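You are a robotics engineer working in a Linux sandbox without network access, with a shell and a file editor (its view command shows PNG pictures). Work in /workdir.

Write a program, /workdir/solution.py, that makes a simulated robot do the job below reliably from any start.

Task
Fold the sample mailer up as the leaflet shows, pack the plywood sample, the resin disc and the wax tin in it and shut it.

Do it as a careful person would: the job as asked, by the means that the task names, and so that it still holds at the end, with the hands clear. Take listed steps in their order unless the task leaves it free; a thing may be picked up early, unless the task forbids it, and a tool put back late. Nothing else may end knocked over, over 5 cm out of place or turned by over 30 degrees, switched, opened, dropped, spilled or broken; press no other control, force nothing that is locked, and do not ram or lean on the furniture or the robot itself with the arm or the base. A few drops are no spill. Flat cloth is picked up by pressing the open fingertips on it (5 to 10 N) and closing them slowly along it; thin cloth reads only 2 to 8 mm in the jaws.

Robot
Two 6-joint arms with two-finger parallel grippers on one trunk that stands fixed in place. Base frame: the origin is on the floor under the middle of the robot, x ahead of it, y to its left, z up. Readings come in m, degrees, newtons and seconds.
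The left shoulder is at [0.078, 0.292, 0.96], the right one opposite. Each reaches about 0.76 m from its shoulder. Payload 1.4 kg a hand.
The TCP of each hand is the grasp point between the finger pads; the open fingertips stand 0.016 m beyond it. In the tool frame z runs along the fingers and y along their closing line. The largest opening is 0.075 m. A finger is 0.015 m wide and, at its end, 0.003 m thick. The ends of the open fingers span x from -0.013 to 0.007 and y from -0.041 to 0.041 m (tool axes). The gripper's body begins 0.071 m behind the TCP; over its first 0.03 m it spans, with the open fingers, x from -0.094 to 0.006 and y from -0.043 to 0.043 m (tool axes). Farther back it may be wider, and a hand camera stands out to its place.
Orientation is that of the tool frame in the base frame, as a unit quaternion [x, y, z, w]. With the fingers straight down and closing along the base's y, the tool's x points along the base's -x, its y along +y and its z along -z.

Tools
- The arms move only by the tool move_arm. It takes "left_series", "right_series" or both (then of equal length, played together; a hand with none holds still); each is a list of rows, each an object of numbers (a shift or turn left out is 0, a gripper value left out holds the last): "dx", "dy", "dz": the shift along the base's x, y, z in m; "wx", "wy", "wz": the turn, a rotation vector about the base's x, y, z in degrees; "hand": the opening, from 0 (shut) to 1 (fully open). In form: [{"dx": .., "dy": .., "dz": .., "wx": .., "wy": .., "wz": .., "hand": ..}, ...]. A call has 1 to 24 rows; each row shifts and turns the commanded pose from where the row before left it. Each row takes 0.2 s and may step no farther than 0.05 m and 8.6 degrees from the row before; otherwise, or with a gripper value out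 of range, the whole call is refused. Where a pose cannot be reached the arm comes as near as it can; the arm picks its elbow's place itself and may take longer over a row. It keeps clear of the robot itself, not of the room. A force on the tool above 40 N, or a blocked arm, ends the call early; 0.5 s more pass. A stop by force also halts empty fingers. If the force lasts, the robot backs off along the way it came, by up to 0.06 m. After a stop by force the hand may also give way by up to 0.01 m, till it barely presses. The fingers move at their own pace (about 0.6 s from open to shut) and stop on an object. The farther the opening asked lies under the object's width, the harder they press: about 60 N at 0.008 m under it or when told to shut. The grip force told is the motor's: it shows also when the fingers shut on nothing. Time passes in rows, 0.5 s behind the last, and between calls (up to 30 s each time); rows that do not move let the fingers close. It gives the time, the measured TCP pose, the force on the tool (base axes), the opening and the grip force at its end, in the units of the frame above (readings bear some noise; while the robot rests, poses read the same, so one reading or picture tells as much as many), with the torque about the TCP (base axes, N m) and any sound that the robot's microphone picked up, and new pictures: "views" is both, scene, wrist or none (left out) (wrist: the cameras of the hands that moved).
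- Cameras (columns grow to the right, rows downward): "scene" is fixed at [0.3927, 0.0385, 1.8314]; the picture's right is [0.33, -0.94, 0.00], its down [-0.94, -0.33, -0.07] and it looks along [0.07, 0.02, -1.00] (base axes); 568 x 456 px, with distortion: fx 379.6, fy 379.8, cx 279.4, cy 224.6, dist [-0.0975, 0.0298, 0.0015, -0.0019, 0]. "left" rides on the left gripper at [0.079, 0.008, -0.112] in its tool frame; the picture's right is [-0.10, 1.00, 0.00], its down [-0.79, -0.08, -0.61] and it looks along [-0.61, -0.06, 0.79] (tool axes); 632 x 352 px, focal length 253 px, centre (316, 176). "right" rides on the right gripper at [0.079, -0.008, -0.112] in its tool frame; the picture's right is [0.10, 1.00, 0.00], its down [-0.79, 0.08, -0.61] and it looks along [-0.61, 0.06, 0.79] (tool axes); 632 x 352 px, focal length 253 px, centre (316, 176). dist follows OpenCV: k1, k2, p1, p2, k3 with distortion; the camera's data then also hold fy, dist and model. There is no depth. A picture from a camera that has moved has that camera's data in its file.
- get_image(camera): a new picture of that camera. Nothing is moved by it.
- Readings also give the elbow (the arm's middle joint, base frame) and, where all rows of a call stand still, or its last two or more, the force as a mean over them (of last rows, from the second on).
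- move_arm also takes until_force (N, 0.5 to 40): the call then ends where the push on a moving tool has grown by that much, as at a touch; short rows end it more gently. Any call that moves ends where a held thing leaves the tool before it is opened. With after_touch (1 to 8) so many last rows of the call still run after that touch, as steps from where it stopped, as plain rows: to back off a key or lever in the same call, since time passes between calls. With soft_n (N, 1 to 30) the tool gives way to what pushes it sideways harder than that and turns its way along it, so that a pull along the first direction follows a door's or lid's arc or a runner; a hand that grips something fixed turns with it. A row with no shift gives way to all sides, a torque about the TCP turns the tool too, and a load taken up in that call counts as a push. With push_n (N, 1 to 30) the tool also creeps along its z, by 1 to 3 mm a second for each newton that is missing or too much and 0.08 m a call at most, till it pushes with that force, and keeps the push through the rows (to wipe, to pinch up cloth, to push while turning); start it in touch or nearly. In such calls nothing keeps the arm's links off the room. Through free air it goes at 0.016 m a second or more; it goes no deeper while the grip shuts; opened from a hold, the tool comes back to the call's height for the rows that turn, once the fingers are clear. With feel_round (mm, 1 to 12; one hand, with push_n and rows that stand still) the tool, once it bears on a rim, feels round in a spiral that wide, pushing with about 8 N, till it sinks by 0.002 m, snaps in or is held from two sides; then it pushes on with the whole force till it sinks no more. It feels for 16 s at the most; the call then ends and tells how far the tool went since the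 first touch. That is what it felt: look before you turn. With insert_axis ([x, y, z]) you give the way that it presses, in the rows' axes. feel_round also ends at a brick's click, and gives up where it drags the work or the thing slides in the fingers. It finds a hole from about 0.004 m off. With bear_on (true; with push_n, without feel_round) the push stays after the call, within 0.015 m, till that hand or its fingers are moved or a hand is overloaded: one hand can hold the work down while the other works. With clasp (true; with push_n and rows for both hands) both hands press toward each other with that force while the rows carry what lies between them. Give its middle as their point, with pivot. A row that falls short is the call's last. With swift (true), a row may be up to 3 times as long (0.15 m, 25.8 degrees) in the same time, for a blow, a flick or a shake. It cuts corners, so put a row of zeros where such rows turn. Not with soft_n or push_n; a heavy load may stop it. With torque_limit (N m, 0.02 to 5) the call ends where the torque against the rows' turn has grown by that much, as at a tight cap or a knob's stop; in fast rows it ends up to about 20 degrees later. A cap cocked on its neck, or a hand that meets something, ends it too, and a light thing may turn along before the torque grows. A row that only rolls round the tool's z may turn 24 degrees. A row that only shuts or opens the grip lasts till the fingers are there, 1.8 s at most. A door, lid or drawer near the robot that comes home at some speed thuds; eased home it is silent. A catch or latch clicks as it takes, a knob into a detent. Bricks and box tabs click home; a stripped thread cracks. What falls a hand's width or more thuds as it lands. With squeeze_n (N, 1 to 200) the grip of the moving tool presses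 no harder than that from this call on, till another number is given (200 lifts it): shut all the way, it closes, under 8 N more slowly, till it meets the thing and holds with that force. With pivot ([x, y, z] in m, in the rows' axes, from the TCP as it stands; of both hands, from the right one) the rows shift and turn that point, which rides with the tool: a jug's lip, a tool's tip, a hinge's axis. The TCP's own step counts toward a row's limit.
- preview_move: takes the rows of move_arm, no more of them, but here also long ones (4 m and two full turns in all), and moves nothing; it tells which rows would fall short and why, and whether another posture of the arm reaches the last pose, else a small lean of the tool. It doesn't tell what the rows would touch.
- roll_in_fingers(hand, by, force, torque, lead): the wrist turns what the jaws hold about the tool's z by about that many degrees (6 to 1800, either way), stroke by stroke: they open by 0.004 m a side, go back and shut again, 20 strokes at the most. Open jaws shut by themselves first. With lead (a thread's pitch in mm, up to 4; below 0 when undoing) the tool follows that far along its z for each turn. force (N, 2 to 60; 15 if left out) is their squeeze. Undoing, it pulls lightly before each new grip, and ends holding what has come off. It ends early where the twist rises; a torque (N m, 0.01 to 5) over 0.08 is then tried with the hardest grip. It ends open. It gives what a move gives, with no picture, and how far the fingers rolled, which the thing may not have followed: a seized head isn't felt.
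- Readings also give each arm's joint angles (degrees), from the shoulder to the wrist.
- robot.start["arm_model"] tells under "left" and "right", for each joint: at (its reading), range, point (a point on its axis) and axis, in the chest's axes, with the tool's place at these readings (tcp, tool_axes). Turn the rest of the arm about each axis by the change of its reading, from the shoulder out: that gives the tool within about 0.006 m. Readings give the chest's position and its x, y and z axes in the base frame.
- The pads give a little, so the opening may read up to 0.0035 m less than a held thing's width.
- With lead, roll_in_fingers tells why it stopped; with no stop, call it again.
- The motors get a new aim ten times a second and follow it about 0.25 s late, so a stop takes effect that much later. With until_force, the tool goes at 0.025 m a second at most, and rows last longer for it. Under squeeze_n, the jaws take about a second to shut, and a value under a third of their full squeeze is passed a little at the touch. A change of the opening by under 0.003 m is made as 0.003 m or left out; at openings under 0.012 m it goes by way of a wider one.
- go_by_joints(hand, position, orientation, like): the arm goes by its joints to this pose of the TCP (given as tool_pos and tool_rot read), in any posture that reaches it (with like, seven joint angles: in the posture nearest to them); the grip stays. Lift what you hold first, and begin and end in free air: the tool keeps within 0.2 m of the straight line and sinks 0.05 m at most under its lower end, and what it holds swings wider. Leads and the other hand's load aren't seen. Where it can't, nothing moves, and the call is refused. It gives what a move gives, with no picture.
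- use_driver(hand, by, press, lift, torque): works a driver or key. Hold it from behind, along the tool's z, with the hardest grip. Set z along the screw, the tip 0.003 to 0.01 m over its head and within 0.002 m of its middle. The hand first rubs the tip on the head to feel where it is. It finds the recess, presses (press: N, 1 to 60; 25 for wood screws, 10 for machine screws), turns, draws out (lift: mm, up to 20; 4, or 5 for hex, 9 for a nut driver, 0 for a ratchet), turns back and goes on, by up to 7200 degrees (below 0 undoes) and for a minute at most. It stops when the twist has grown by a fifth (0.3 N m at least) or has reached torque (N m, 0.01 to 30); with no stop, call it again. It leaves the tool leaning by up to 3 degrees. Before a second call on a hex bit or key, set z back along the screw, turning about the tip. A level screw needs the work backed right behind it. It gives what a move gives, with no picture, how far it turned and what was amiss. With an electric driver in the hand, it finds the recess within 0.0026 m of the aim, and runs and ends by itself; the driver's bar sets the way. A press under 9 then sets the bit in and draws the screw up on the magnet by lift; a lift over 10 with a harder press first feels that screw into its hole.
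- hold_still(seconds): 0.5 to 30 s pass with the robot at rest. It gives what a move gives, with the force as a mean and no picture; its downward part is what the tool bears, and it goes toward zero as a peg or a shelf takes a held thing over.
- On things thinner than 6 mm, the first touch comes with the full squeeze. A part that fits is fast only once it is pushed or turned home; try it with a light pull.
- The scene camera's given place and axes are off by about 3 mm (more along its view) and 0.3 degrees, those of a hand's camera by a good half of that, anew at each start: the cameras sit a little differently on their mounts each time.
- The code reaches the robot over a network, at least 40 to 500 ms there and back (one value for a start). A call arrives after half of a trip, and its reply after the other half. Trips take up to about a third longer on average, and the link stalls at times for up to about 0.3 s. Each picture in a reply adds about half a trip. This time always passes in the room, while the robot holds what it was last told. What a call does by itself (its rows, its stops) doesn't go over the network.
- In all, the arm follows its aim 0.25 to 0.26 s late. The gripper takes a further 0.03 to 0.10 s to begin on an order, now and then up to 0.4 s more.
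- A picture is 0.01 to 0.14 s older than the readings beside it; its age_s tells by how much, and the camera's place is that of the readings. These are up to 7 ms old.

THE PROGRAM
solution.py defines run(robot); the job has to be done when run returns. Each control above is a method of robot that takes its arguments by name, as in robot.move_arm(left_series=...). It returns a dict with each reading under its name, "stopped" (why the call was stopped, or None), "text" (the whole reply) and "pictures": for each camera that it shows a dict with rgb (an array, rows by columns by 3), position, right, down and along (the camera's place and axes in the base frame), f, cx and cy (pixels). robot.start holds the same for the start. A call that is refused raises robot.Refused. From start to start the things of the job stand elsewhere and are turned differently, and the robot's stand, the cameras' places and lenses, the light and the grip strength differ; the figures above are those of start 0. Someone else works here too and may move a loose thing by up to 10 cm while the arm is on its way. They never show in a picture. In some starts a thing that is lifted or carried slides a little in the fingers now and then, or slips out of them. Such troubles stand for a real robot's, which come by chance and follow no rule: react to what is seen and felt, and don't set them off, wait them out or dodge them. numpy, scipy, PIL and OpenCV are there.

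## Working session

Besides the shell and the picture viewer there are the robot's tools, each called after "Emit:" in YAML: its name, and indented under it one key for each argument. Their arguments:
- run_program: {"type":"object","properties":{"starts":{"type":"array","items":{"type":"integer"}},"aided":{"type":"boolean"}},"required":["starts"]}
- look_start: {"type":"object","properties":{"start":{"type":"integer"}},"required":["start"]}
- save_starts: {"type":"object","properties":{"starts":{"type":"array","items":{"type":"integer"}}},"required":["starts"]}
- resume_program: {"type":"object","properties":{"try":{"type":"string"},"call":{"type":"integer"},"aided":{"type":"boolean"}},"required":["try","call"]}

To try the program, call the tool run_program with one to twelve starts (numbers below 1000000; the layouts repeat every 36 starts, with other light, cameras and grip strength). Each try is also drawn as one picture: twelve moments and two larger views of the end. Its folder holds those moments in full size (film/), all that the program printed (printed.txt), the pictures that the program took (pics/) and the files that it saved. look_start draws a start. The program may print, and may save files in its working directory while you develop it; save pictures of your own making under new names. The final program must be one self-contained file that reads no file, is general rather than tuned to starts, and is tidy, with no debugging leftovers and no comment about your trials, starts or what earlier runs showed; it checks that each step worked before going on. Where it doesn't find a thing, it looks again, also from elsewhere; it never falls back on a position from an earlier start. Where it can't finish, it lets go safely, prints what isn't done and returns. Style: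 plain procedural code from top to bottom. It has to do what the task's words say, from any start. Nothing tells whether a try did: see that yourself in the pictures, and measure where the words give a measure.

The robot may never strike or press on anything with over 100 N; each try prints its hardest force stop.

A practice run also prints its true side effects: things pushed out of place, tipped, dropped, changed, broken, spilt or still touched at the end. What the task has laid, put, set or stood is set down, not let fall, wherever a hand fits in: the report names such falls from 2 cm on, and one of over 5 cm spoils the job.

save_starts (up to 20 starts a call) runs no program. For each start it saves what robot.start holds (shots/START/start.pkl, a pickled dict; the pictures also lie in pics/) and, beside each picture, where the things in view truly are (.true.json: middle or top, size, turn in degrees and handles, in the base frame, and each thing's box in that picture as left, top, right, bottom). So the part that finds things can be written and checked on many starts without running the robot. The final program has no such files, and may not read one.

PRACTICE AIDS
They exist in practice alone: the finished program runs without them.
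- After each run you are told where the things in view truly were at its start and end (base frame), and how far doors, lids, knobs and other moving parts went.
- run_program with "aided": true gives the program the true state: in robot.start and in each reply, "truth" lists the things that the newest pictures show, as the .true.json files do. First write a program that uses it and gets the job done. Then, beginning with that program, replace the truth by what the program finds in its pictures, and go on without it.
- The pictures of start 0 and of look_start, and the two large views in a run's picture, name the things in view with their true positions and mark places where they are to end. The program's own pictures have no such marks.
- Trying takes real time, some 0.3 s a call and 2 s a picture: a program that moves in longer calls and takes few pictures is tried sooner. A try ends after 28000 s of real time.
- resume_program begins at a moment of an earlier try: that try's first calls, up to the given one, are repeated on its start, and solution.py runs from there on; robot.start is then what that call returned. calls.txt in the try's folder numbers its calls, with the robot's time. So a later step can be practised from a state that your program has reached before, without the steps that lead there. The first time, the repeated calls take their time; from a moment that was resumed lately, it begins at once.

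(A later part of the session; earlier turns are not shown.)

Emit:
run_program:
  starts: [42,71,63,53,22,23,25,26,28,29,31,32]
  aided: true

```text
start 42: the program ran to its end; ended at 840 s after 733 calls; force stops 0; side effects: none; picture: runs/070_start42/film.png
truly, at the start (base frame, m): sample mailer middle [0.434, 0.168, 0.741], turned -115.0 degrees; plywood sample middle [0.483, -0.232, 0.749], turned -103.0 degrees; sample mailer inside top [0.437, 0.167, 0.743], turned -115.0 degrees; resin disc middle [0.453, -0.059, 0.748], turned -117.0 degrees; wax tin middle [0.508, 0.465, 0.749], turned -48.0 degrees; sample mailer left front ear middle [0.415, 0.304, 0.741], turned to -0.0 degrees (shut 90.0, open 0.0); sample mailer front wall middle [0.365, 0.2, 0.741], turned to 0.0 degrees (shut 90.0, open 0.0); sample mailer left outer wall middle [0.487, 0.284, 0.741], turned to -0.0 degrees (shut 90.0, open 0.0); sample mailer left wall top middle [0.501, 0.313, 0.741], turned to -0.0 degrees (shut 90.0, open 0.0); sample mailer left inner wall middle [0.514, 0.342, 0.741], turned to -0.0 degrees (shut 90.0, open 0.0); sample mailer left back ear middle [0.549, 0.242, 0.741], turned to 0.0 degrees (shut 90.0, open 0.0); sample mailer right front ear middle [0.318, 0.095, 0.741], turned to -0.0 degrees (shut 90.0, open 0.0); sample mailer back wall middle [0.502, 0.137, 0.741], turned to -0.0 degrees (shut 90.0, open 0.0); sample mailer right outer wall middle [0.38, 0.052, 0.741], turned to -0.0 degrees (shut 90.0, open 0.0); sample mailer left lid wing middle [0.614, 0.204, 0.741], turned to 0.0 degrees (shut 90.0, open 0.0); sample mailer right wall top middle [0.367, 0.023, 0.741], turned to -0.0 degrees (shut 90.0, open 0.0)
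truly, at the end (base frame, m): sample mailer left wall top middle [0.42, 0.12, 0.799], turned to 94.6 degrees (shut 90.0, open 0.0); sample mailer left outer wall middle [0.42, 0.123, 0.771], turned to 89.5 degrees (shut 90.0, open 0.0); sample mailer left inner wall middle [0.42, 0.116, 0.771], turned to 84.7 degrees (shut 90.0, open 0.0); sample mailer left lid wing middle [0.422, 0.11, 0.777], turned to 93.3 degrees (shut 90.0, open 0.0); sample mailer right wall top middle [0.418, -0.071, 0.799], turned to 94.3 degrees (shut 90.0, open 0.0); sample mailer right outer wall middle [0.418, -0.074, 0.771], turned to 89.5 degrees (shut 90.0, open 0.0); sample mailer right inner wall middle [0.418, -0.067, 0.771], turned to 85.0 degrees (shut 90.0, open 0.0); sample mailer right lid wing middle [0.42, -0.061, 0.776], turned to 93.7 degrees (shut 90.0, open 0.0); sample mailer lid middle [0.419, 0.024, 0.797], turned to 91.5 degrees (shut 90.0, open 0.0); sample mailer front wall middle [0.372, 0.025, 0.77], turned to 89.1 degrees (shut 90.0, open 0.0); sample mailer back wall middle [0.465, 0.024, 0.771], turned to 91.3 degrees (shut 90.0, open 0.0)
truly, parts that move: sample mailer left front ear turns from 90 (shut) to 0 (open) degrees: -0 at the start, -12 to 161.3 on the way, 89.4 at the end; sample mailer front wall turns from 90 (shut) to 0 (open) degrees: 0 at the start, 0 to 140.6 on the way, 89.1 at the end; sample mailer left outer wall turns from 90 (shut) to 0 (open) degrees: -0 at the start, -0.1 to 90.4 on the way, 89.5 at the end; sample mailer left wall top turns from 90 (shut) to 0 (open) degrees: -0 at the start, -0 to 156.2 on the way, 94.6 at the end; sample mailer left inner wall turns from 90 (shut) to 0 (open) degrees: -0 at the start, -1.8 to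 111.9 on the way, 84.7 at the end; sample mailer left back ear turns from 90 (shut) to 0 (open) degrees: 0 at the start, -1 to 146.5 on the way, 89.4 at the end; sample mailer right front ear turns from 90 (shut) to 0 (open) degrees: -0 at the start, -12 to 161.7 on the way, 89.4 at the end; sample mailer back wall turns from 90 (shut) to 0 (open) degrees: -0 at the start, -0.3 to 106 on the way, 91.3 at the end
The mailer is folded, packed and shut.

start 71: the program ran to its end; ended at 304 s after 273 calls; force stops 0; side effects: none; picture: runs/070_start71/film.png
truly, at the start (base frame, m): sample mailer middle [0.571, 0.182, 0.741], turned 110.0 degrees; plywood sample middle [0.702, -0.19, 0.749], turned -7.0 degrees; sample mailer inside top [0.567, 0.181, 0.743], turned 110.0 degrees; resin disc middle [0.579, -0.193, 0.748], turned -15.0 degrees; wax tin middle [0.532, 0.46, 0.749], turned 81.0 degrees; sample mailer right lid wing middle [0.394, 0.234, 0.741], turned to 0.0 degrees (shut 90.0, open 0.0); sample mailer tuck flap middle [0.364, 0.108, 0.741], turned to -0.0 degrees (shut 90.0, open 0.0); sample mailer right back ear middle [0.463, 0.266, 0.741], turned to 0.0 degrees (shut 90.0, open 0.0); sample mailer lid middle [0.43, 0.132, 0.741], turned to -0.0 degrees (shut 90.0, open 0.0); sample mailer back wall middle [0.5, 0.157, 0.741], turned to -0.0 degrees (shut 90.0, open 0.0); sample mailer right outer wall middle [0.528, 0.302, 0.741], turned to -0.0 degrees (shut 90.0, open 0.0); sample mailer right wall top middle [0.517, 0.333, 0.741], turned to -0.0 degrees (shut 90.0, open 0.0); sample mailer right inner wall middle [0.507, 0.363, 0.741], turned to -0.0 degrees (shut 90.0, open 0.0); sample mailer left lid wing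 middle [0.467, 0.031, 0.741], turned to 0.0 degrees (shut 90.0, open 0.0); sample mailer left back ear middle [0.54, 0.049, 0.741], turned to 0.0 degrees (shut 90.0, open 0.0); sample mailer right front ear middle [0.602, 0.316, 0.741], turned to -0.0 degrees (shut 90.0, open 0.0)
truly, at the end (base frame, m): sample mailer middle [0.377, -0.156, 0.742], turned -92.0 degrees; plywood sample middle [0.535, -0.417, 0.749], turned -90.0 degrees; sample mailer inside top [0.381, -0.156, 0.743], turned -92.0 degrees; resin disc middle [0.413, -0.419, 0.748], turned -43.0 degrees; wax tin middle [0.532, 0.46, 0.749], turned 81.0 degrees; sample mailer right inner wall middle [0.369, -0.347, 0.742], turned to 0.0 degrees (shut 90.0, open 0.0); sample mailer right wall top middle [0.37, -0.315, 0.742], turned to 0.0 degrees (shut 90.0, open 0.0); sample mailer right front ear middle [0.298, -0.268, 0.741], turned to 0.1 degrees (shut 90.0, open 0.0); sample mailer right outer wall middle [0.372, -0.283, 0.742], turned to 0.0 degrees (shut 90.0, open 0.0); sample mailer right back ear middle [0.446, -0.274, 0.742], turned to 0.0 degrees (shut 90.0, open 0.0); sample mailer front wall middle [0.302, -0.153, 0.741], turned to -0.1 degrees (shut 90.0, open 0.0); sample mailer right lid wing middle [0.522, -0.269, 0.742], turned to 0.0 degrees (shut 90.0, open 0.0); sample mailer back wall middle [0.452, -0.159, 0.741], turned to 0.0 degrees (shut 90.0, open 0.0); sample mailer lid middle [0.526, -0.162, 0.742], turned to 0.0 degrees (shut 90.0, open 0.0); sample mailer left inner wall middle [0.384, 0.035, 0.742], turned to 0.0 degrees (shut 90.0, open 0.0); sample mailer left front ear middle [0.308, -0.038, 0.741], turned to 0.1 degrees (shut 90.0, open 0.0)
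truly, parts that move: sample mailer right lid wing turns from 90 (shut) to 0 (open) degrees: 0 at the start, -0.1 to 0.1 on the way, 0 at the end; sample mailer tuck flap turns from 90 (shut) to 0 (open) degrees: -0 at the start, -0 to -0 on the way, 0 at the end; sample mailer right back ear turns from 90 (shut) to 0 (open) degrees: 0 at the start, 0 to 0.1 on the way, 0 at the end; sample mailer lid turns from 90 (shut) to 0 (open) degrees: -0 at the start, -0 to 0.1 on the way, 0 at the end; sample mailer back wall turns from 90 (shut) to 0 (open) degrees: -0 at the start, -0 to 0.1 on the way, 0 at the end; sample mailer right outer wall turns from 90 (shut) to 0 (open) degrees: -0 at the start, -0.1 to -0 on the way, 0 at the end; sample mailer right wall top turns from 90 (shut) to 0 (open) degrees: -0 at the start, -0 to -0 on the way, 0 at the end; sample mailer right inner wall turns from 90 (shut) to 0 (open) degrees: -0 at the start, -0 to -0 on the way, 0 at the end
Stopped because the hands cannot get at the blank. Not done: laying out the blank; creasing the front and back walls; standing them up; folding in the left ears; folding in the right ears; locking the side walls; packing the samples; folding the wings and the flap; shutting the lid.

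start 63: the program ran to its end; ended at 1388 s after 1286 calls; force stops 0; side effects: none; picture: runs/070_start63/film.png
truly, at the start (base frame, m): sample mailer middle [0.358, 0.069, 0.741], turned 104.0 degrees; plywood sample middle [0.393, -0.27, 0.749], turned -3.0 degrees; sample mailer inside top [0.354, 0.068, 0.743], turned 104.0 degrees; resin disc middle [0.278, -0.392, 0.748], turned -107.0 degrees; wax tin middle [0.223, 0.306, 0.749], turned -46.0 degrees; sample mailer left back ear middle [0.314, -0.06, 0.741], turned to 0.0 degrees (shut 90.0, open 0.0); sample mailer left inner wall middle [0.404, -0.116, 0.741], turned to -0.0 degrees (shut 90.0, open 0.0); sample mailer left lid wing middle [0.239, -0.071, 0.741], turned to 0.0 degrees (shut 90.0, open 0.0); sample mailer left wall top middle [0.396, -0.086, 0.741], turned to -0.0 degrees (shut 90.0, open 0.0); sample mailer left outer wall middle [0.389, -0.055, 0.741], turned to -0.0 degrees (shut 90.0, open 0.0); sample mailer back wall middle [0.284, 0.051, 0.741], turned to -0.0 degrees (shut 90.0, open 0.0); sample mailer left front ear middle [0.457, -0.025, 0.741], turned to -0.0 degrees (shut 90.0, open 0.0); sample mailer right back ear middle [0.258, 0.163, 0.741], turned to 0.0 degrees (shut 90.0, open 0.0); sample mailer lid middle [0.213, 0.033, 0.741], turned to -0.0 degrees (shut 90.0, open 0.0); sample mailer right lid wing middle [0.187, 0.138, 0.741], turned to 0.0 degrees (shut 90.0, open 0.0); sample mailer right outer wall middle [0.327, 0.193, 0.741], turned to -0.0 degrees (shut 90.0, open 0.0)
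truly, at the end (base frame, m): sample mailer left wall top middle [0.432, 0.103, 0.799], turned to 94.5 degrees (shut 90.0, open 0.0); sample mailer right wall top middle [0.435, -0.087, 0.799], turned to 94.5 degrees (shut 90.0, open 0.0); sample mailer left outer wall middle [0.432, 0.106, 0.771], turned to 89.5 degrees (shut 90.0, open 0.0); sample mailer left inner wall middle [0.432, 0.099, 0.771], turned to 84.8 degrees (shut 90.0, open 0.0); sample mailer right outer wall middle [0.435, -0.091, 0.771], turned to 89.5 degrees (shut 90.0, open 0.0); sample mailer left lid wing middle [0.433, 0.094, 0.776], turned to 93.0 degrees (shut 90.0, open 0.0); sample mailer right inner wall middle [0.435, -0.084, 0.771], turned to 84.8 degrees (shut 90.0, open 0.0); sample mailer right lid wing middle [0.436, -0.078, 0.776], turned to 94.2 degrees (shut 90.0, open 0.0); sample mailer front wall middle [0.386, 0.007, 0.77], turned to 89.1 degrees (shut 90.0, open 0.0); sample mailer lid middle [0.433, 0.008, 0.797], turned to 91.5 degrees (shut 90.0, open 0.0)
truly, parts that move: sample mailer left back ear turns from 90 (shut) to 0 (open) degrees: 0 at the start, -1 to 149.1 on the way, 89.4 at the end; sample mailer left inner wall turns from 90 (shut) to 0 (open) degrees: -0 at the start, -1.9 to 112.8 on the way, 84.8 at the end; sample mailer left lid wing turns from 90 (shut) to 0 (open) degrees: 0 at the start, 0 to 161.8 on the way, 93 at the end; sample mailer left wall top turns from 90 (shut) to 0 (open) degrees: -0 at the start, -0.1 to 154 on the way, 94.5 at the end; sample mailer left outer wall turns from 90 (shut) to 0 (open) degrees: -0 at the start, -0 to 90.4 on the way, 89.5 at the end; sample mailer back wall turns from 90 (shut) to 0 (open) degrees: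 -0 at the start, -0.2 to 91.4 on the way, 91.3 at the end; sample mailer left front ear turns from 90 (shut) to 0 (open) degrees: -0 at the start, -11.8 to 159.2 on the way, 89.4 at the end; sample mailer right back ear turns from 90 (shut) to 0 (open) degrees: 0 at the start, -5.1 to 152.1 on the way, 89.4 at the end
The mailer is folded, packed and shut.

start 53: the program ran to its end; ended at 964 s after 830 calls; force stops 0; side effects: none; picture: runs/070_start53/film.png
truly, at the start (base frame, m): sample mailer middle [0.541, 0.167, 0.741], turned 113.0 degrees; plywood sample middle [0.544, -0.222, 0.749], turned 151.0 degrees; sample mailer inside top [0.537, 0.165, 0.743], turned 113.0 degrees; resin disc middle [0.579, -0.127, 0.748], turned 147.0 degrees; wax tin middle [0.481, 0.42, 0.749], turned -179.0 degrees; sample mailer right lid wing middle [0.361, 0.209, 0.741], turned to 0.0 degrees (shut 90.0, open 0.0); sample mailer lid middle [0.403, 0.109, 0.741], turned to -0.0 degrees (shut 90.0, open 0.0); sample mailer right back ear middle [0.428, 0.244, 0.741], turned to 0.0 degrees (shut 90.0, open 0.0); sample mailer tuck flap middle [0.338, 0.082, 0.741], turned to -0.0 degrees (shut 90.0, open 0.0); sample mailer back wall middle [0.471, 0.137, 0.741], turned to -0.0 degrees (shut 90.0, open 0.0); sample mailer right outer wall middle [0.492, 0.284, 0.741], turned to -0.0 degrees (shut 90.0, open 0.0); sample mailer right wall top middle [0.479, 0.314, 0.741], turned to -0.0 degrees (shut 90.0, open 0.0); sample mailer right inner wall middle [0.467, 0.343, 0.741], turned to -0.0 degrees (shut 90.0, open 0.0); sample mailer left lid wing middle [0.444, 0.01, 0.741], turned to 0.0 degrees (shut 90.0, open 0.0); sample mailer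 left back ear middle [0.517, 0.032, 0.741], turned to 0.0 degrees (shut 90.0, open 0.0); sample mailer right front ear middle [0.565, 0.301, 0.741], turned to -0.0 degrees (shut 90.0, open 0.0)
truly, at the end (base frame, m): sample mailer middle [0.421, 0.006, 0.741], turned -88.0 degrees; plywood sample middle [0.426, -0.048, 0.752], turned 92.0 degrees; sample mailer inside top [0.425, 0.006, 0.743], turned -88.0 degrees; resin disc middle [0.442, 0.059, 0.751], turned 80.0 degrees; wax tin middle [0.41, 0.014, 0.752], turned -135.0 degrees; sample mailer left wall top middle [0.418, 0.101, 0.799], turned to 94.1 degrees (shut 90.0, open 0.0); sample mailer left lid wing middle [0.445, 0.091, 0.844], turned to 97.2 degrees (shut 90.0, open 0.0); sample mailer left outer wall middle [0.418, 0.105, 0.771], turned to 89.5 degrees (shut 90.0, open 0.0); sample mailer left inner wall middle [0.418, 0.098, 0.771], turned to 85.1 degrees (shut 90.0, open 0.0); sample mailer right wall top middle [0.425, -0.089, 0.799], turned to 93.9 degrees (shut 90.0, open 0.0); sample mailer right lid wing middle [0.451, -0.077, 0.844], turned to 96.7 degrees (shut 90.0, open 0.0); sample mailer right outer wall middle [0.425, -0.092, 0.771], turned to 89.5 degrees (shut 90.0, open 0.0); sample mailer right inner wall middle [0.425, -0.085, 0.771], turned to 85.4 degrees (shut 90.0, open 0.0); sample mailer tuck flap middle [0.469, 0.008, 0.915], turned to 0.6 degrees (shut 90.0, open 0.0); sample mailer front wall middle [0.375, 0.005, 0.77], turned to 89.8 degrees (shut 90.0, open 0.0); sample mailer lid middle [0.469, 0.008, 0.844], turned to 0.0 degrees (shut 90.0, open 0.0)
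truly, parts that move: sample mailer right lid wing turns from 90 (shut) to 0 (open) degrees: 0 at the start, -1.8 to 162.1 on the way, 96.7 at the end; sample mailer lid turns from 90 (shut) to 0 (open) degrees: -0 at the start, -3 to 14.3 on the way, 0 at the end; sample mailer right back ear turns from 90 (shut) to 0 (open) degrees: 0 at the start, -5.5 to 148.3 on the way, 89.4 at the end; sample mailer tuck flap turns from 90 (shut) to 0 (open) degrees: -0 at the start, -4.9 to 5.3 on the way, 0.6 at the end; sample mailer back wall turns from 90 (shut) to 0 (open) degrees: -0 at the start, -0.1 to 91.3 on the way, 89.6 at the end; sample mailer right outer wall turns from 90 (shut) to 0 (open) degrees: -0 at the start, -0.2 to 90.4 on the way, 89.5 at the end; sample mailer right wall top turns from 90 (shut) to 0 (open) degrees: -0 at the start, -0.1 to 152.2 on the way, 93.9 at the end; sample mailer right inner wall turns from 90 (shut) to 0 (open) degrees: -0 at the start, -0.2 to 111.9 on the way, 85.4 at the end
Stopped because the mailer does not look as it should. Not done: folding the wings and the flap; shutting the lid.

start 22: the program ran to its end; ended at 1024 s after 761 calls; force stops 0; side effects: none; picture: runs/070_start22/film.png
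truly, at the start (base frame, m): sample mailer middle [0.457, 0.131, 0.741], turned -131.0 degrees; plywood sample middle [0.496, -0.246, 0.749], turned -80.0 degrees; sample mailer inside top [0.461, 0.129, 0.743], turned -131.0 degrees; resin disc middle [0.603, -0.153, 0.748], turned 88.0 degrees; wax tin middle [0.393, 0.393, 0.749], turned -55.0 degrees; sample mailer front wall middle [0.4, 0.18, 0.741], turned to 0.0 degrees (shut 90.0, open 0.0); sample mailer right front ear middle [0.327, 0.092, 0.741], turned to -0.0 degrees (shut 90.0, open 0.0); sample mailer left front ear middle [0.476, 0.267, 0.741], turned to -0.0 degrees (shut 90.0, open 0.0); sample mailer right outer wall middle [0.375, 0.034, 0.741], turned to -0.0 degrees (shut 90.0, open 0.0); sample mailer right wall top middle [0.354, 0.01, 0.741], turned to -0.0 degrees (shut 90.0, open 0.0); sample mailer left outer wall middle [0.54, 0.228, 0.741], turned to -0.0 degrees (shut 90.0, open 0.0); sample mailer back wall middle [0.515, 0.082, 0.741], turned to -0.0 degrees (shut 90.0, open 0.0); sample mailer right inner wall middle [0.333, -0.014, 0.741], turned to -0.0 degrees (shut 90.0, open 0.0); sample mailer left wall top middle [0.561, 0.253, 0.741], turned to -0.0 degrees (shut 90.0, open 0.0); sample mailer right back ear middle [0.439, -0.004, 0.741], turned to 0.0 degrees (shut 90.0, open 0.0); sample mailer left inner wall middle [0.582, 0.277, 0.741], turned to -0.0 degrees (shut 90.0, open 0.0)
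truly, at the end (base frame, m): sample mailer middle [0.423, 0.012, 0.741], turned -90.0 degrees; sample mailer left wall top middle [0.423, 0.107, 0.799], turned to 94.5 degrees (shut 90.0, open 0.0); sample mailer left outer wall middle [0.423, 0.11, 0.771], turned to 89.5 degrees (shut 90.0, open 0.0); sample mailer left inner wall middle [0.423, 0.103, 0.771], turned to 84.8 degrees (shut 90.0, open 0.0); sample mailer left lid wing middle [0.425, 0.097, 0.777], turned to 94.1 degrees (shut 90.0, open 0.0); sample mailer right wall top middle [0.424, -0.084, 0.799], turned to 94.6 degrees (shut 90.0, open 0.0); sample mailer right outer wall middle [0.424, -0.087, 0.771], turned to 89.5 degrees (shut 90.0, open 0.0); sample mailer right inner wall middle [0.424, -0.08, 0.771], turned to 84.7 degrees (shut 90.0, open 0.0); sample mailer lid middle [0.424, 0.012, 0.797], turned to 91.5 degrees (shut 90.0, open 0.0); sample mailer front wall middle [0.377, 0.011, 0.77], turned to 89.1 degrees (shut 90.0, open 0.0); sample mailer back wall middle [0.469, 0.012, 0.771], turned to 91.3 degrees (shut 90.0, open 0.0)
truly, parts that move: sample mailer front wall turns from 90 (shut) to 0 (open) degrees: 0 at the start, 0 to 139.3 on the way, 89.1 at the end; sample mailer right front ear turns from 90 (shut) to 0 (open) degrees: -0 at the start, -9.3 to 163.4 on the way, 89.4 at the end; sample mailer left front ear turns from 90 (shut) to 0 (open) degrees: -0 at the start, -9.3 to 157.7 on the way, 89.4 at the end; sample mailer right outer wall turns from 90 (shut) to 0 (open) degrees: -0 at the start, -0.2 to 90.4 on the way, 89.5 at the end; sample mailer right wall top turns from 90 (shut) to 0 (open) degrees: -0 at the start, -0 to 99.3 on the way, 94.6 at the end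; sample mailer left outer wall turns from 90 (shut) to 0 (open) degrees: -0 at the start, -0.1 to 90.4 on the way, 89.5 at the end; sample mailer back wall turns from 90 (shut) to 0 (open) degrees: -0 at the start, -0.7 to 91.4 on the way, 91.3 at the end; sample mailer right inner wall turns from 90 (shut) to 0 (open) degrees: -0 at the start, -1.7 to 111.5 on the way, 84.7 at the end
The mailer is folded, packed and shut.

start 23: the program ran to its end; ended at 966 s after 781 calls; force stops 0; side effects: none; picture: runs/070_start23/film.png
truly, at the start (base frame, m): sample mailer middle [0.416, 0.091, 0.741], turned -86.0 degrees; plywood sample middle [0.376, -0.173, 0.749], turned 48.0 degrees; sample mailer inside top [0.42, 0.091, 0.743], turned -86.0 degrees; resin disc middle [0.436, -0.302, 0.748], turned 101.0 degrees; wax tin middle [0.25, 0.316, 0.749], turned 78.0 degrees; sample mailer right front ear middle [0.35, -0.028, 0.741], turned to -0.0 degrees (shut 90.0, open 0.0); sample mailer right inner wall middle [0.429, -0.1, 0.741], turned to -0.0 degrees (shut 90.0, open 0.0); sample mailer front wall middle [0.341, 0.086, 0.741], turned to 0.0 degrees (shut 90.0, open 0.0); sample mailer right wall top middle [0.427, -0.068, 0.741], turned to -0.0 degrees (shut 90.0, open 0.0); sample mailer left front ear middle [0.335, 0.201, 0.741], turned to -0.0 degrees (shut 90.0, open 0.0); sample mailer right outer wall middle [0.425, -0.036, 0.741], turned to -0.0 degrees (shut 90.0, open 0.0); sample mailer left outer wall middle [0.408, 0.218, 0.741], turned to -0.0 degrees (shut 90.0, open 0.0); sample mailer left wall top middle [0.406, 0.251, 0.741], turned to -0.0 degrees (shut 90.0, open 0.0); sample mailer left inner wall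 middle [0.404, 0.282, 0.741], turned to -0.0 degrees (shut 90.0, open 0.0); sample mailer right back ear middle [0.498, -0.019, 0.741], turned to 0.0 degrees (shut 90.0, open 0.0); sample mailer back wall middle [0.492, 0.096, 0.741], turned to -0.0 degrees (shut 90.0, open 0.0)
truly, at the end (base frame, m): sample mailer left wall top middle [0.423, 0.116, 0.799], turned to 94.4 degrees (shut 90.0, open 0.0); sample mailer left outer wall middle [0.423, 0.12, 0.771], turned to 89.5 degrees (shut 90.0, open 0.0); sample mailer left lid wing middle [0.424, 0.107, 0.777], turned to 92.9 degrees (shut 90.0, open 0.0); sample mailer right wall top middle [0.426, -0.074, 0.799], turned to 94.3 degrees (shut 90.0, open 0.0); sample mailer right outer wall middle [0.426, -0.077, 0.771], turned to 89.5 degrees (shut 90.0, open 0.0); sample mailer right inner wall middle [0.425, -0.07, 0.771], turned to 85.0 degrees (shut 90.0, open 0.0); sample mailer lid middle [0.424, 0.021, 0.797], turned to 91.4 degrees (shut 90.0, open 0.0); sample mailer front wall middle [0.377, 0.02, 0.77], turned to 89.1 degrees (shut 90.0, open 0.0); sample mailer back wall middle [0.47, 0.022, 0.771], turned to 91.3 degrees (shut 90.0, open 0.0)
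truly, parts that move: sample mailer right front ear turns from 90 (shut) to 0 (open) degrees: -0 at the start, -11.3 to 162.8 on the way, 89.4 at the end; sample mailer right inner wall turns from 90 (shut) to 0 (open) degrees: -0 at the start, -0.6 to 111.5 on the way, 85 at the end; sample mailer front wall turns from 90 (shut) to 0 (open) degrees: 0 at the start, 0 to 140.2 on the way, 89.1 at the end; sample mailer right wall top turns from 90 (shut) to 0 (open) degrees: -0 at the start, -0 to 153.5 on the way, 94.3 at the end; sample mailer left front ear turns from 90 (shut) to 0 (open) degrees: -0 at the start, -11.3 to 151.8 on the way, 89.4 at the end; sample mailer right outer wall turns from 90 (shut) to 0 (open) degrees: -0 at the start, -0.2 to 90.4 on the way, 89.5 at the end; sample mailer left outer wall turns from 90 (shut) to 0 (open) degrees: -0 at the start, -0.1 to 90.4 on the way, 89.5 at the end; sample mailer left wall top turns from 90 (shut) to 0 (open) degrees: -0 at the start, -0.1 to 152.4 on the way, 94.4 at the end
The mailer is folded, packed and shut.

start 25: the program ran to its end; ended at 942 s after 763 calls; force stops 0; side effects: none; picture: runs/070_start25/film.png
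truly, at the start (base frame, m): sample mailer middle [0.485, 0.085, 0.741], turned -124.0 degrees; plywood sample middle [0.451, -0.179, 0.749], turned 22.0 degrees; sample mailer inside top [0.489, 0.082, 0.743], turned -124.0 degrees; resin disc middle [0.324, -0.281, 0.748], turned -64.0 degrees; wax tin middle [0.37, 0.357, 0.749], turned -28.0 degrees; sample mailer right inner wall middle [0.378, -0.074, 0.741], turned to -0.0 degrees (shut 90.0, open 0.0); sample mailer right wall top middle [0.396, -0.048, 0.741], turned to -0.0 degrees (shut 90.0, open 0.0); sample mailer right outer wall middle [0.414, -0.021, 0.741], turned to -0.0 degrees (shut 90.0, open 0.0); sample mailer front wall middle [0.423, 0.127, 0.741], turned to 0.0 degrees (shut 90.0, open 0.0); sample mailer right front ear middle [0.36, 0.031, 0.741], turned to -0.0 degrees (shut 90.0, open 0.0); sample mailer right back ear middle [0.482, -0.052, 0.741], turned to 0.0 degrees (shut 90.0, open 0.0); sample mailer left front ear middle [0.489, 0.221, 0.741], turned to -0.0 degrees (shut 90.0, open 0.0); sample mailer right lid wing middle [0.548, -0.088, 0.741], turned to 0.0 degrees (shut 90.0, open 0.0); sample mailer left outer wall middle [0.557, 0.19, 0.741], turned to -0.0 degrees (shut 90.0, open 0.0); sample mailer back wall middle [0.548, 0.042, 0.741], turned to -0.0 degrees (shut 90.0, open 0.0); sample mailer left wall top middle [0.575, 0.217, 0.741], turned to -0.0 degrees (shut 90.0, open 0.0)
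truly, at the end (base frame, m): sample mailer middle [0.398, 0.003, 0.741], turned -92.0 degrees; sample mailer left wall top middle [0.401, 0.098, 0.799], turned to 94.7 degrees (shut 90.0, open 0.0); sample mailer right wall top middle [0.395, -0.092, 0.799], turned to 94.8 degrees (shut 90.0, open 0.0); sample mailer left outer wall middle [0.401, 0.101, 0.771], turned to 89.5 degrees (shut 90.0, open 0.0); sample mailer left inner wall middle [0.401, 0.094, 0.771], turned to 84.6 degrees (shut 90.0, open 0.0); sample mailer right outer wall middle [0.395, -0.096, 0.771], turned to 89.5 degrees (shut 90.0, open 0.0); sample mailer left lid wing middle [0.402, 0.088, 0.777], turned to 93.4 degrees (shut 90.0, open 0.0); sample mailer right inner wall middle [0.395, -0.089, 0.771], turned to 84.4 degrees (shut 90.0, open 0.0); sample mailer right lid wing middle [0.397, -0.083, 0.777], turned to 93.3 degrees (shut 90.0, open 0.0); sample mailer lid middle [0.398, 0.003, 0.797], turned to 91.3 degrees (shut 90.0, open 0.0); sample mailer front wall middle [0.351, 0.004, 0.77], turned to 89.1 degrees (shut 90.0, open 0.0); sample mailer tuck flap middle [0.354, 0.004, 0.77], turned to 88.2 degrees (shut 90.0, open 0.0)
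truly, parts that move: sample mailer right inner wall turns from 90 (shut) to 0 (open) degrees: -0 at the start, -2.5 to 108.7 on the way, 84.4 at the end; sample mailer right wall top turns from 90 (shut) to 0 (open) degrees: -0 at the start, -0 to 98.7 on the way, 94.8 at the end; sample mailer right outer wall turns from 90 (shut) to 0 (open) degrees: -0 at the start, -0.2 to 90.4 on the way, 89.5 at the end; sample mailer front wall turns from 90 (shut) to 0 (open) degrees: 0 at the start, 0 to 140.2 on the way, 89.1 at the end; sample mailer right front ear turns from 90 (shut) to 0 (open) degrees: -0 at the start, -11.3 to 163.1 on the way, 89.4 at the end; sample mailer right back ear turns from 90 (shut) to 0 (open) degrees: 0 at the start, -5.9 to 150.2 on the way, 89.4 at the end; sample mailer left front ear turns from 90 (shut) to 0 (open) degrees: -0 at the start, -11.3 to 155.7 on the way, 89.4 at the end; sample mailer right lid wing turns from 90 (shut) to 0 (open) degrees: 0 at the start, -1.8 to 162.1 on the way, 93.3 at the end
The mailer is folded, packed and shut.

start 26: the program ran to its end; ended at 854 s after 767 calls; force stops 0; side effects: none; picture: runs/070_start26/film.png
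truly, at the start (base frame, m): sample mailer middle [0.431, 0.157, 0.741], turned -117.0 degrees; plywood sample middle [0.293, -0.169, 0.749], turned -174.0 degrees; sample mailer inside top [0.435, 0.155, 0.743], turned -117.0 degrees; resin disc middle [0.413, -0.153, 0.748], turned 113.0 degrees; wax tin middle [0.345, 0.452, 0.749], turned 158.0 degrees; sample mailer right inner wall middle [0.345, -0.014, 0.741], turned to -0.0 degrees (shut 90.0, open 0.0); sample mailer right wall top middle [0.359, 0.014, 0.741], turned to -0.0 degrees (shut 90.0, open 0.0); sample mailer right outer wall middle [0.374, 0.043, 0.741], turned to -0.0 degrees (shut 90.0, open 0.0); sample mailer right front ear middle [0.313, 0.087, 0.741], turned to -0.0 degrees (shut 90.0, open 0.0); sample mailer right back ear middle [0.446, 0.021, 0.741], turned to 0.0 degrees (shut 90.0, open 0.0); sample mailer front wall middle [0.364, 0.19, 0.741], turned to 0.0 degrees (shut 90.0, open 0.0); sample mailer left front ear middle [0.416, 0.293, 0.741], turned to -0.0 degrees (shut 90.0, open 0.0); sample mailer right lid wing middle [0.516, -0.007, 0.741], turned to 0.0 degrees (shut 90.0, open 0.0); sample mailer left outer wall middle [0.488, 0.271, 0.741], turned to -0.0 degrees (shut 90.0, open 0.0); sample mailer left wall top middle [0.503, 0.299, 0.741], turned to -0.0 degrees (shut 90.0, open 0.0); sample mailer left inner wall middle [0.517, 0.328, 0.741], turned to -0.0 degrees (shut 90.0, open 0.0)
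truly, at the end (base frame, m): sample mailer left wall top middle [0.42, 0.117, 0.799], turned to 94.5 degrees (shut 90.0, open 0.0); sample mailer left outer wall middle [0.42, 0.12, 0.771], turned to 89.5 degrees (shut 90.0, open 0.0); sample mailer left inner wall middle [0.42, 0.113, 0.771], turned to 84.8 degrees (shut 90.0, open 0.0); sample mailer left lid wing middle [0.421, 0.108, 0.776], turned to 92.7 degrees (shut 90.0, open 0.0); sample mailer right wall top middle [0.419, -0.074, 0.799], turned to 94.3 degrees (shut 90.0, open 0.0); sample mailer right outer wall middle [0.419, -0.077, 0.771], turned to 89.5 degrees (shut 90.0, open 0.0); sample mailer right inner wall middle [0.419, -0.07, 0.771], turned to 85.0 degrees (shut 90.0, open 0.0); sample mailer lid middle [0.42, 0.022, 0.797], turned to 91.5 degrees (shut 90.0, open 0.0); sample mailer front wall middle [0.372, 0.022, 0.77], turned to 89.1 degrees (shut 90.0, open 0.0); sample mailer back wall middle [0.465, 0.021, 0.771], turned to 91.3 degrees (shut 90.0, open 0.0)
truly, parts that move: sample mailer right inner wall turns from 90 (shut) to 0 (open) degrees: -0 at the start, -1.2 to 112.9 on the way, 85 at the end; sample mailer right wall top turns from 90 (shut) to 0 (open) degrees: -0 at the start, -0 to 154.6 on the way, 94.3 at the end; sample mailer right outer wall turns from 90 (shut) to 0 (open) degrees: -0 at the start, -0.2 to 90.4 on the way, 89.5 at the end; sample mailer right front ear turns from 90 (shut) to 0 (open) degrees: -0 at the start, -11.1 to 164 on the way, 89.4 at the end; sample mailer right back ear turns from 90 (shut) to 0 (open) degrees: 0 at the start, -6.2 to 151.6 on the way, 89.4 at the end; sample mailer front wall turns from 90 (shut) to 0 (open) degrees: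 0 at the start, 0 to 140.1 on the way, 89.1 at the end; sample mailer left front ear turns from 90 (shut) to 0 (open) degrees: -0 at the start, -11.1 to 157.1 on the way, 89.4 at the end; sample mailer right lid wing turns from 90 (shut) to 0 (open) degrees: 0 at the start, -1.6 to 163.7 on the way, 94 at the end
The mailer is folded, packed and shut.

start 28: the program ran to its end; ended at 1034 s after 795 calls; force stops 0; side effects: none; picture: runs/070_start28/film.png
truly, at the start (base frame, m): sample mailer middle [0.559, 0.089, 0.741], turned 81.0 degrees; plywood sample middle [0.4, -0.311, 0.749], turned -18.0 degrees; sample mailer inside top [0.555, 0.09, 0.743], turned 81.0 degrees; resin disc middle [0.256, 0.012, 0.748], turned -21.0 degrees; wax tin middle [0.319, 0.415, 0.749], turned 41.0 degrees; sample mailer left lid wing middle [0.395, 0.005, 0.741], turned to 0.0 degrees (shut 90.0, open 0.0); sample mailer tuck flap middle [0.341, 0.122, 0.741], turned to -0.0 degrees (shut 90.0, open 0.0); sample mailer right lid wing middle [0.427, 0.218, 0.741], turned to 0.0 degrees (shut 90.0, open 0.0); sample mailer lid middle [0.411, 0.112, 0.741], turned to -0.0 degrees (shut 90.0, open 0.0); sample mailer left back ear middle [0.468, -0.013, 0.741], turned to 0.0 degrees (shut 90.0, open 0.0); sample mailer right back ear middle [0.503, 0.214, 0.741], turned to 0.0 degrees (shut 90.0, open 0.0); sample mailer back wall middle [0.484, 0.101, 0.741], turned to -0.0 degrees (shut 90.0, open 0.0); sample mailer left inner wall middle [0.53, -0.1, 0.741], turned to -0.0 degrees (shut 90.0, open 0.0); sample mailer left wall top middle [0.534, -0.069, 0.741], turned to -0.0 degrees (shut 90.0, open 0.0); sample mailer right outer wall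 middle [0.578, 0.215, 0.741], turned to -0.0 degrees (shut 90.0, open 0.0); sample mailer left outer wall middle [0.539, -0.037, 0.741], turned to -0.0 degrees (shut 90.0, open 0.0)
truly, at the end (base frame, m): sample mailer left wall top middle [0.417, 0.136, 0.799], turned to 94.2 degrees (shut 90.0, open 0.0); sample mailer left outer wall middle [0.417, 0.139, 0.771], turned to 89.5 degrees (shut 90.0, open 0.0); sample mailer left inner wall middle [0.417, 0.132, 0.771], turned to 85.1 degrees (shut 90.0, open 0.0); sample mailer left lid wing middle [0.419, 0.126, 0.777], turned to 93.3 degrees (shut 90.0, open 0.0); sample mailer right wall top middle [0.423, -0.055, 0.799], turned to 94.4 degrees (shut 90.0, open 0.0); sample mailer right outer wall middle [0.423, -0.058, 0.771], turned to 89.5 degrees (shut 90.0, open 0.0); sample mailer lid middle [0.42, 0.04, 0.797], turned to 91.5 degrees (shut 90.0, open 0.0); sample mailer front wall middle [0.373, 0.039, 0.77], turned to 89.1 degrees (shut 90.0, open 0.0); sample mailer right inner wall middle [0.423, -0.051, 0.771], turned to 84.9 degrees (shut 90.0, open 0.0); sample mailer back wall middle [0.466, 0.042, 0.771], turned to 91.3 degrees (shut 90.0, open 0.0)
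truly, parts that move: sample mailer left lid wing turns from 90 (shut) to 0 (open) degrees: 0 at the start, -0.1 to 162.1 on the way, 93.3 at the end; sample mailer tuck flap turns from 90 (shut) to 0 (open) degrees: -0 at the start, -3.1 to 136.6 on the way, 88.1 at the end; sample mailer right lid wing turns from 90 (shut) to 0 (open) degrees: 0 at the start, -1.8 to 164.8 on the way, 95 at the end; sample mailer lid turns from 90 (shut) to 0 (open) degrees: -0 at the start, -11 to 91.5 on the way, 91.5 at the end; sample mailer left back ear turns from 90 (shut) to 0 (open) degrees: 0 at the start, -1.2 to 146 on the way, 89.4 at the end; sample mailer right back ear turns from 90 (shut) to 0 (open) degrees: 0 at the start, -5.4 to 152.1 on the way, 89.4 at the end; sample mailer back wall turns from 90 (shut) to 0 (open) degrees: -0 at the start, -0.3 to 91.4 on the way, 91.3 at the end; sample mailer left inner wall turns from 90 (shut) to 0 (open) degrees: -0 at the start, -0 to 111.7 on the way, 85.1 at the end
The mailer is folded, packed and shut.

start 29: the program ran to its end; ended at 921 s after 821 calls; force stops 0; side effects: none; picture: runs/070_start29/film.png
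truly, at the start (base frame, m): sample mailer middle [0.398, -0.069, 0.741], turned 20.0 degrees; plywood sample middle [0.451, -0.318, 0.749], turned 121.0 degrees; sample mailer inside top [0.397, -0.065, 0.743], turned 20.0 degrees; resin disc middle [0.558, -0.273, 0.748], turned -12.0 degrees; wax tin middle [0.326, 0.298, 0.749], turned -162.0 degrees; sample mailer left lid wing middle [0.246, 0.035, 0.741], turned to 0.0 degrees (shut 90.0, open 0.0); sample mailer left front ear middle [0.315, -0.177, 0.741], turned to -0.0 degrees (shut 90.0, open 0.0); sample mailer lid middle [0.347, 0.072, 0.741], turned to -0.0 degrees (shut 90.0, open 0.0); sample mailer left back ear middle [0.265, -0.038, 0.741], turned to 0.0 degrees (shut 90.0, open 0.0); sample mailer tuck flap middle [0.323, 0.138, 0.741], turned to -0.0 degrees (shut 90.0, open 0.0); sample mailer back wall middle [0.372, 0.003, 0.741], turned to -0.0 degrees (shut 90.0, open 0.0); sample mailer front wall middle [0.423, -0.139, 0.741], turned to 0.0 degrees (shut 90.0, open 0.0); sample mailer left outer wall middle [0.278, -0.112, 0.741], turned to -0.0 degrees (shut 90.0, open 0.0); sample mailer left wall top middle [0.248, -0.123, 0.741], turned to -0.0 degrees (shut 90.0, open 0.0); sample mailer left inner wall middle [0.218, -0.134, 0.741], turned to -0.0 degrees (shut 90.0, open 0.0); sample mailer right lid wing middle [0.449, 0.108, 0.741], turned to 0.0 degrees (shut 90.0, open 0.0)
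truly, at the end (base frame, m): sample mailer left wall top middle [0.42, 0.117, 0.8], turned to 88.8 degrees (shut 90.0, open 0.0); sample mailer left outer wall middle [0.42, 0.121, 0.771], turned to 89.5 degrees (shut 90.0, open 0.0); sample mailer left inner wall middle [0.42, 0.113, 0.771], turned to 90.5 degrees (shut 90.0, open 0.0); sample mailer left lid wing middle [0.421, 0.108, 0.777], turned to 92.5 degrees (shut 90.0, open 0.0); sample mailer right wall top middle [0.417, -0.073, 0.799], turned to 94.5 degrees (shut 90.0, open 0.0); sample mailer right outer wall middle [0.417, -0.076, 0.771], turned to 89.5 degrees (shut 90.0, open 0.0); sample mailer right inner wall middle [0.417, -0.069, 0.771], turned to 84.8 degrees (shut 90.0, open 0.0); sample mailer right lid wing middle [0.419, -0.063, 0.777], turned to 94.0 degrees (shut 90.0, open 0.0); sample mailer front wall middle [0.372, 0.023, 0.77], turned to 89.1 degrees (shut 90.0, open 0.0); sample mailer lid middle [0.419, 0.022, 0.797], turned to 91.4 degrees (shut 90.0, open 0.0); sample mailer back wall middle [0.464, 0.021, 0.771], turned to 91.3 degrees (shut 90.0, open 0.0)
truly, parts that move: sample mailer left lid wing turns from 90 (shut) to 0 (open) degrees: 0 at the start, -0.1 to 161.6 on the way, 92.5 at the end; sample mailer left front ear turns from 90 (shut) to 0 (open) degrees: -0 at the start, -13.6 to 165.1 on the way, 89.4 at the end; sample mailer lid turns from 90 (shut) to 0 (open) degrees: -0 at the start, -11.9 to 91.5 on the way, 91.4 at the end; sample mailer left back ear turns from 90 (shut) to 0 (open) degrees: 0 at the start, -1 to 148.2 on the way, 89.4 at the end; sample mailer tuck flap turns from 90 (shut) to 0 (open) degrees: -0 at the start, -4.6 to 138.6 on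 the way, 88.2 at the end; sample mailer back wall turns from 90 (shut) to 0 (open) degrees: -0 at the start, -0.4 to 91.4 on the way, 91.3 at the end; sample mailer front wall turns from 90 (shut) to 0 (open) degrees: 0 at the start, 0 to 141.3 on the way, 89.1 at the end; sample mailer left outer wall turns from 90 (shut) to 0 (open) degrees: -0 at the start, -0.1 to 90.8 on the way, 89.5 at the end
The mailer is folded, packed and shut.

start 31: the program ran to its end; ended at 872 s after 780 calls; force stops 0; side effects: none; picture: runs/070_start31/film.png
truly, at the start (base frame, m): sample mailer middle [0.402, 0.049, 0.741], turned -43.0 degrees; plywood sample middle [0.529, -0.174, 0.749], turned 60.0 degrees; sample mailer inside top [0.405, 0.051, 0.743], turned -43.0 degrees; resin disc middle [0.42, -0.16, 0.748], turned 141.0 degrees; wax tin middle [0.4, 0.371, 0.749], turned -160.0 degrees; sample mailer left outer wall middle [0.308, 0.135, 0.741], turned to -0.0 degrees (shut 90.0, open 0.0); sample mailer left wall top middle [0.285, 0.157, 0.741], turned to -0.0 degrees (shut 90.0, open 0.0); sample mailer left front ear middle [0.267, 0.072, 0.741], turned to -0.0 degrees (shut 90.0, open 0.0); sample mailer left inner wall middle [0.262, 0.178, 0.741], turned to -0.0 degrees (shut 90.0, open 0.0); sample mailer left back ear middle [0.368, 0.181, 0.741], turned to 0.0 degrees (shut 90.0, open 0.0); sample mailer front wall middle [0.351, -0.007, 0.741], turned to 0.0 degrees (shut 90.0, open 0.0); sample mailer back wall middle [0.453, 0.104, 0.741], turned to -0.0 degrees (shut 90.0, open 0.0); sample mailer left lid wing middle [0.424, 0.231, 0.741], turned to 0.0 degrees (shut 90.0, open 0.0); sample mailer lid middle [0.504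, 0.158, 0.741], turned to -0.0 degrees (shut 90.0, open 0.0); sample mailer right front ear middle [0.436, -0.084, 0.741], turned to -0.0 degrees (shut 90.0, open 0.0); sample mailer right outer wall middle [0.496, -0.038, 0.741], turned to -0.0 degrees (shut 90.0, open 0.0)
truly, at the end (base frame, m): sample mailer left wall top middle [0.431, 0.099, 0.799], turned to 94.5 degrees (shut 90.0, open 0.0); sample mailer left outer wall middle [0.431, 0.102, 0.771], turned to 89.5 degrees (shut 90.0, open 0.0); sample mailer right wall top middle [0.424, -0.091, 0.799], turned to 94.1 degrees (shut 90.0, open 0.0); sample mailer left lid wing middle [0.432, 0.089, 0.777], turned to 93.5 degrees (shut 90.0, open 0.0); sample mailer right outer wall middle [0.423, -0.095, 0.771], turned to 89.5 degrees (shut 90.0, open 0.0); sample mailer right inner wall middle [0.424, -0.088, 0.771], turned to 85.1 degrees (shut 90.0, open 0.0); sample mailer front wall middle [0.381, 0.006, 0.77], turned to 89.1 degrees (shut 90.0, open 0.0); sample mailer lid middle [0.428, 0.004, 0.797], turned to 91.5 degrees (shut 90.0, open 0.0)
truly, parts that move: sample mailer left outer wall turns from 90 (shut) to 0 (open) degrees: -0 at the start, -0.1 to 90.4 on the way, 89.5 at the end; sample mailer left wall top turns from 90 (shut) to 0 (open) degrees: -0 at the start, -0.1 to 155.2 on the way, 94.5 at the end; sample mailer left front ear turns from 90 (shut) to 0 (open) degrees: -0 at the start, -11.5 to 155.3 on the way, 89.4 at the end; sample mailer left inner wall turns from 90 (shut) to 0 (open) degrees: -0 at the start, -1.5 to 111.9 on the way, 84.8 at the end; sample mailer left back ear turns from 90 (shut) to 0 (open) degrees: 0 at the start, -1 to 148 on the way, 89.4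 at the end; sample mailer front wall turns from 90 (shut) to 0 (open) degrees: 0 at the start, 0 to 140.3 on the way, 89.1 at the end; sample mailer back wall turns from 90 (shut) to 0 (open) degrees: -0 at the start, -0.2 to 91.4 on the way, 91.3 at the end; sample mailer left lid wing turns from 90 (shut) to 0 (open) degrees: 0 at the start, 0 to 162.9 on the way, 93.5 at the end
The mailer is folded, packed and shut.

start 32: the program ran to its end; ended at 914 s after 769 calls; force stops 0; side effects: none; picture: runs/070_start32/film.png
truly, at the start (base frame, m): sample mailer middle [0.399, 0.161, 0.741], turned -78.0 degrees; plywood sample middle [0.448, -0.187, 0.749], turned 29.0 degrees; sample mailer inside top [0.403, 0.162, 0.743], turned -78.0 degrees; resin disc middle [0.569, -0.098, 0.748], turned -165.0 degrees; wax tin middle [0.544, 0.437, 0.749], turned 38.0 degrees; sample mailer front wall middle [0.325, 0.146, 0.741], turned to 0.0 degrees (shut 90.0, open 0.0); sample mailer left front ear middle [0.303, 0.258, 0.741], turned to -0.0 degrees (shut 90.0, open 0.0); sample mailer left outer wall middle [0.373, 0.286, 0.741], turned to -0.0 degrees (shut 90.0, open 0.0); sample mailer left wall top middle [0.366, 0.317, 0.741], turned to -0.0 degrees (shut 90.0, open 0.0); sample mailer back wall middle [0.473, 0.176, 0.741], turned to -0.0 degrees (shut 90.0, open 0.0); sample mailer left back ear middle [0.448, 0.289, 0.741], turned to 0.0 degrees (shut 90.0, open 0.0); sample mailer left inner wall middle [0.36, 0.348, 0.741], turned to -0.0 degrees (shut 90.0, open 0.0); sample mailer right front ear middle [0.35, 0.033, 0.741], turned to -0.0 degrees (shut 90.0, open 0.0); sample mailer right outer wall middle [0.425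, 0.036, 0.741], turned to -0.0 degrees (shut 90.0, open 0.0); sample mailer left lid wing middle [0.523, 0.297, 0.741], turned to 0.0 degrees (shut 90.0, open 0.0); sample mailer lid middle [0.545, 0.192, 0.741], turned to -0.0 degrees (shut 90.0, open 0.0)
truly, at the end (base frame, m): sample mailer middle [0.404, 0.007, 0.741], turned -87.0 degrees; sample mailer left wall top middle [0.399, 0.102, 0.799], turned to 94.6 degrees (shut 90.0, open 0.0); sample mailer left outer wall middle [0.399, 0.105, 0.771], turned to 89.5 degrees (shut 90.0, open 0.0); sample mailer left inner wall middle [0.4, 0.098, 0.771], turned to 84.6 degrees (shut 90.0, open 0.0); sample mailer right wall top middle [0.408, -0.088, 0.799], turned to 94.5 degrees (shut 90.0, open 0.0); sample mailer left lid wing middle [0.401, 0.092, 0.777], turned to 93.8 degrees (shut 90.0, open 0.0); sample mailer right outer wall middle [0.408, -0.092, 0.771], turned to 89.5 degrees (shut 90.0, open 0.0); sample mailer right inner wall middle [0.408, -0.085, 0.771], turned to 84.8 degrees (shut 90.0, open 0.0); sample mailer lid middle [0.404, 0.007, 0.797], turned to 91.3 degrees (shut 90.0, open 0.0); sample mailer front wall middle [0.357, 0.005, 0.77], turned to 89.1 degrees (shut 90.0, open 0.0); sample mailer back wall middle [0.449, 0.009, 0.771], turned to 91.3 degrees (shut 90.0, open 0.0)
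truly, parts that move: sample mailer front wall turns from 90 (shut) to 0 (open) degrees: 0 at the start, 0 to 140.8 on the way, 89.1 at the end; sample mailer left front ear turns from 90 (shut) to 0 (open) degrees: -0 at the start, -12.5 to 154.1 on the way, 89.4 at the end; sample mailer left outer wall turns from 90 (shut) to 0 (open) degrees: -0 at the start, -0.1 to 90.4 on the way, 89.5 at the end; sample mailer left wall top turns from 90 (shut) to 0 (open) degrees: -0 at the start, -0 to 152.4 on the way, 94.6 at the end; sample mailer back wall turns from 90 (shut) to 0 (open) degrees: -0 at the start, -0.2 to 91.4 on the way, 91.3 at the end; sample mailer left back ear turns from 90 (shut) to 0 (open) degrees: 0 at the start, -1.1 to 143.1 on the way, 89.4 at the end; sample mailer left inner wall turns from 90 (shut) to 0 (open) degrees: -0 at the start, -2 to 111.7 on the way, 84.6 at the end; sample mailer right front ear turns from 90 (shut) to 0 (open) degrees: -0 at the start, -12.5 to 162 on the way, 89.4 at the end
The mailer is folded, packed and shut.
```

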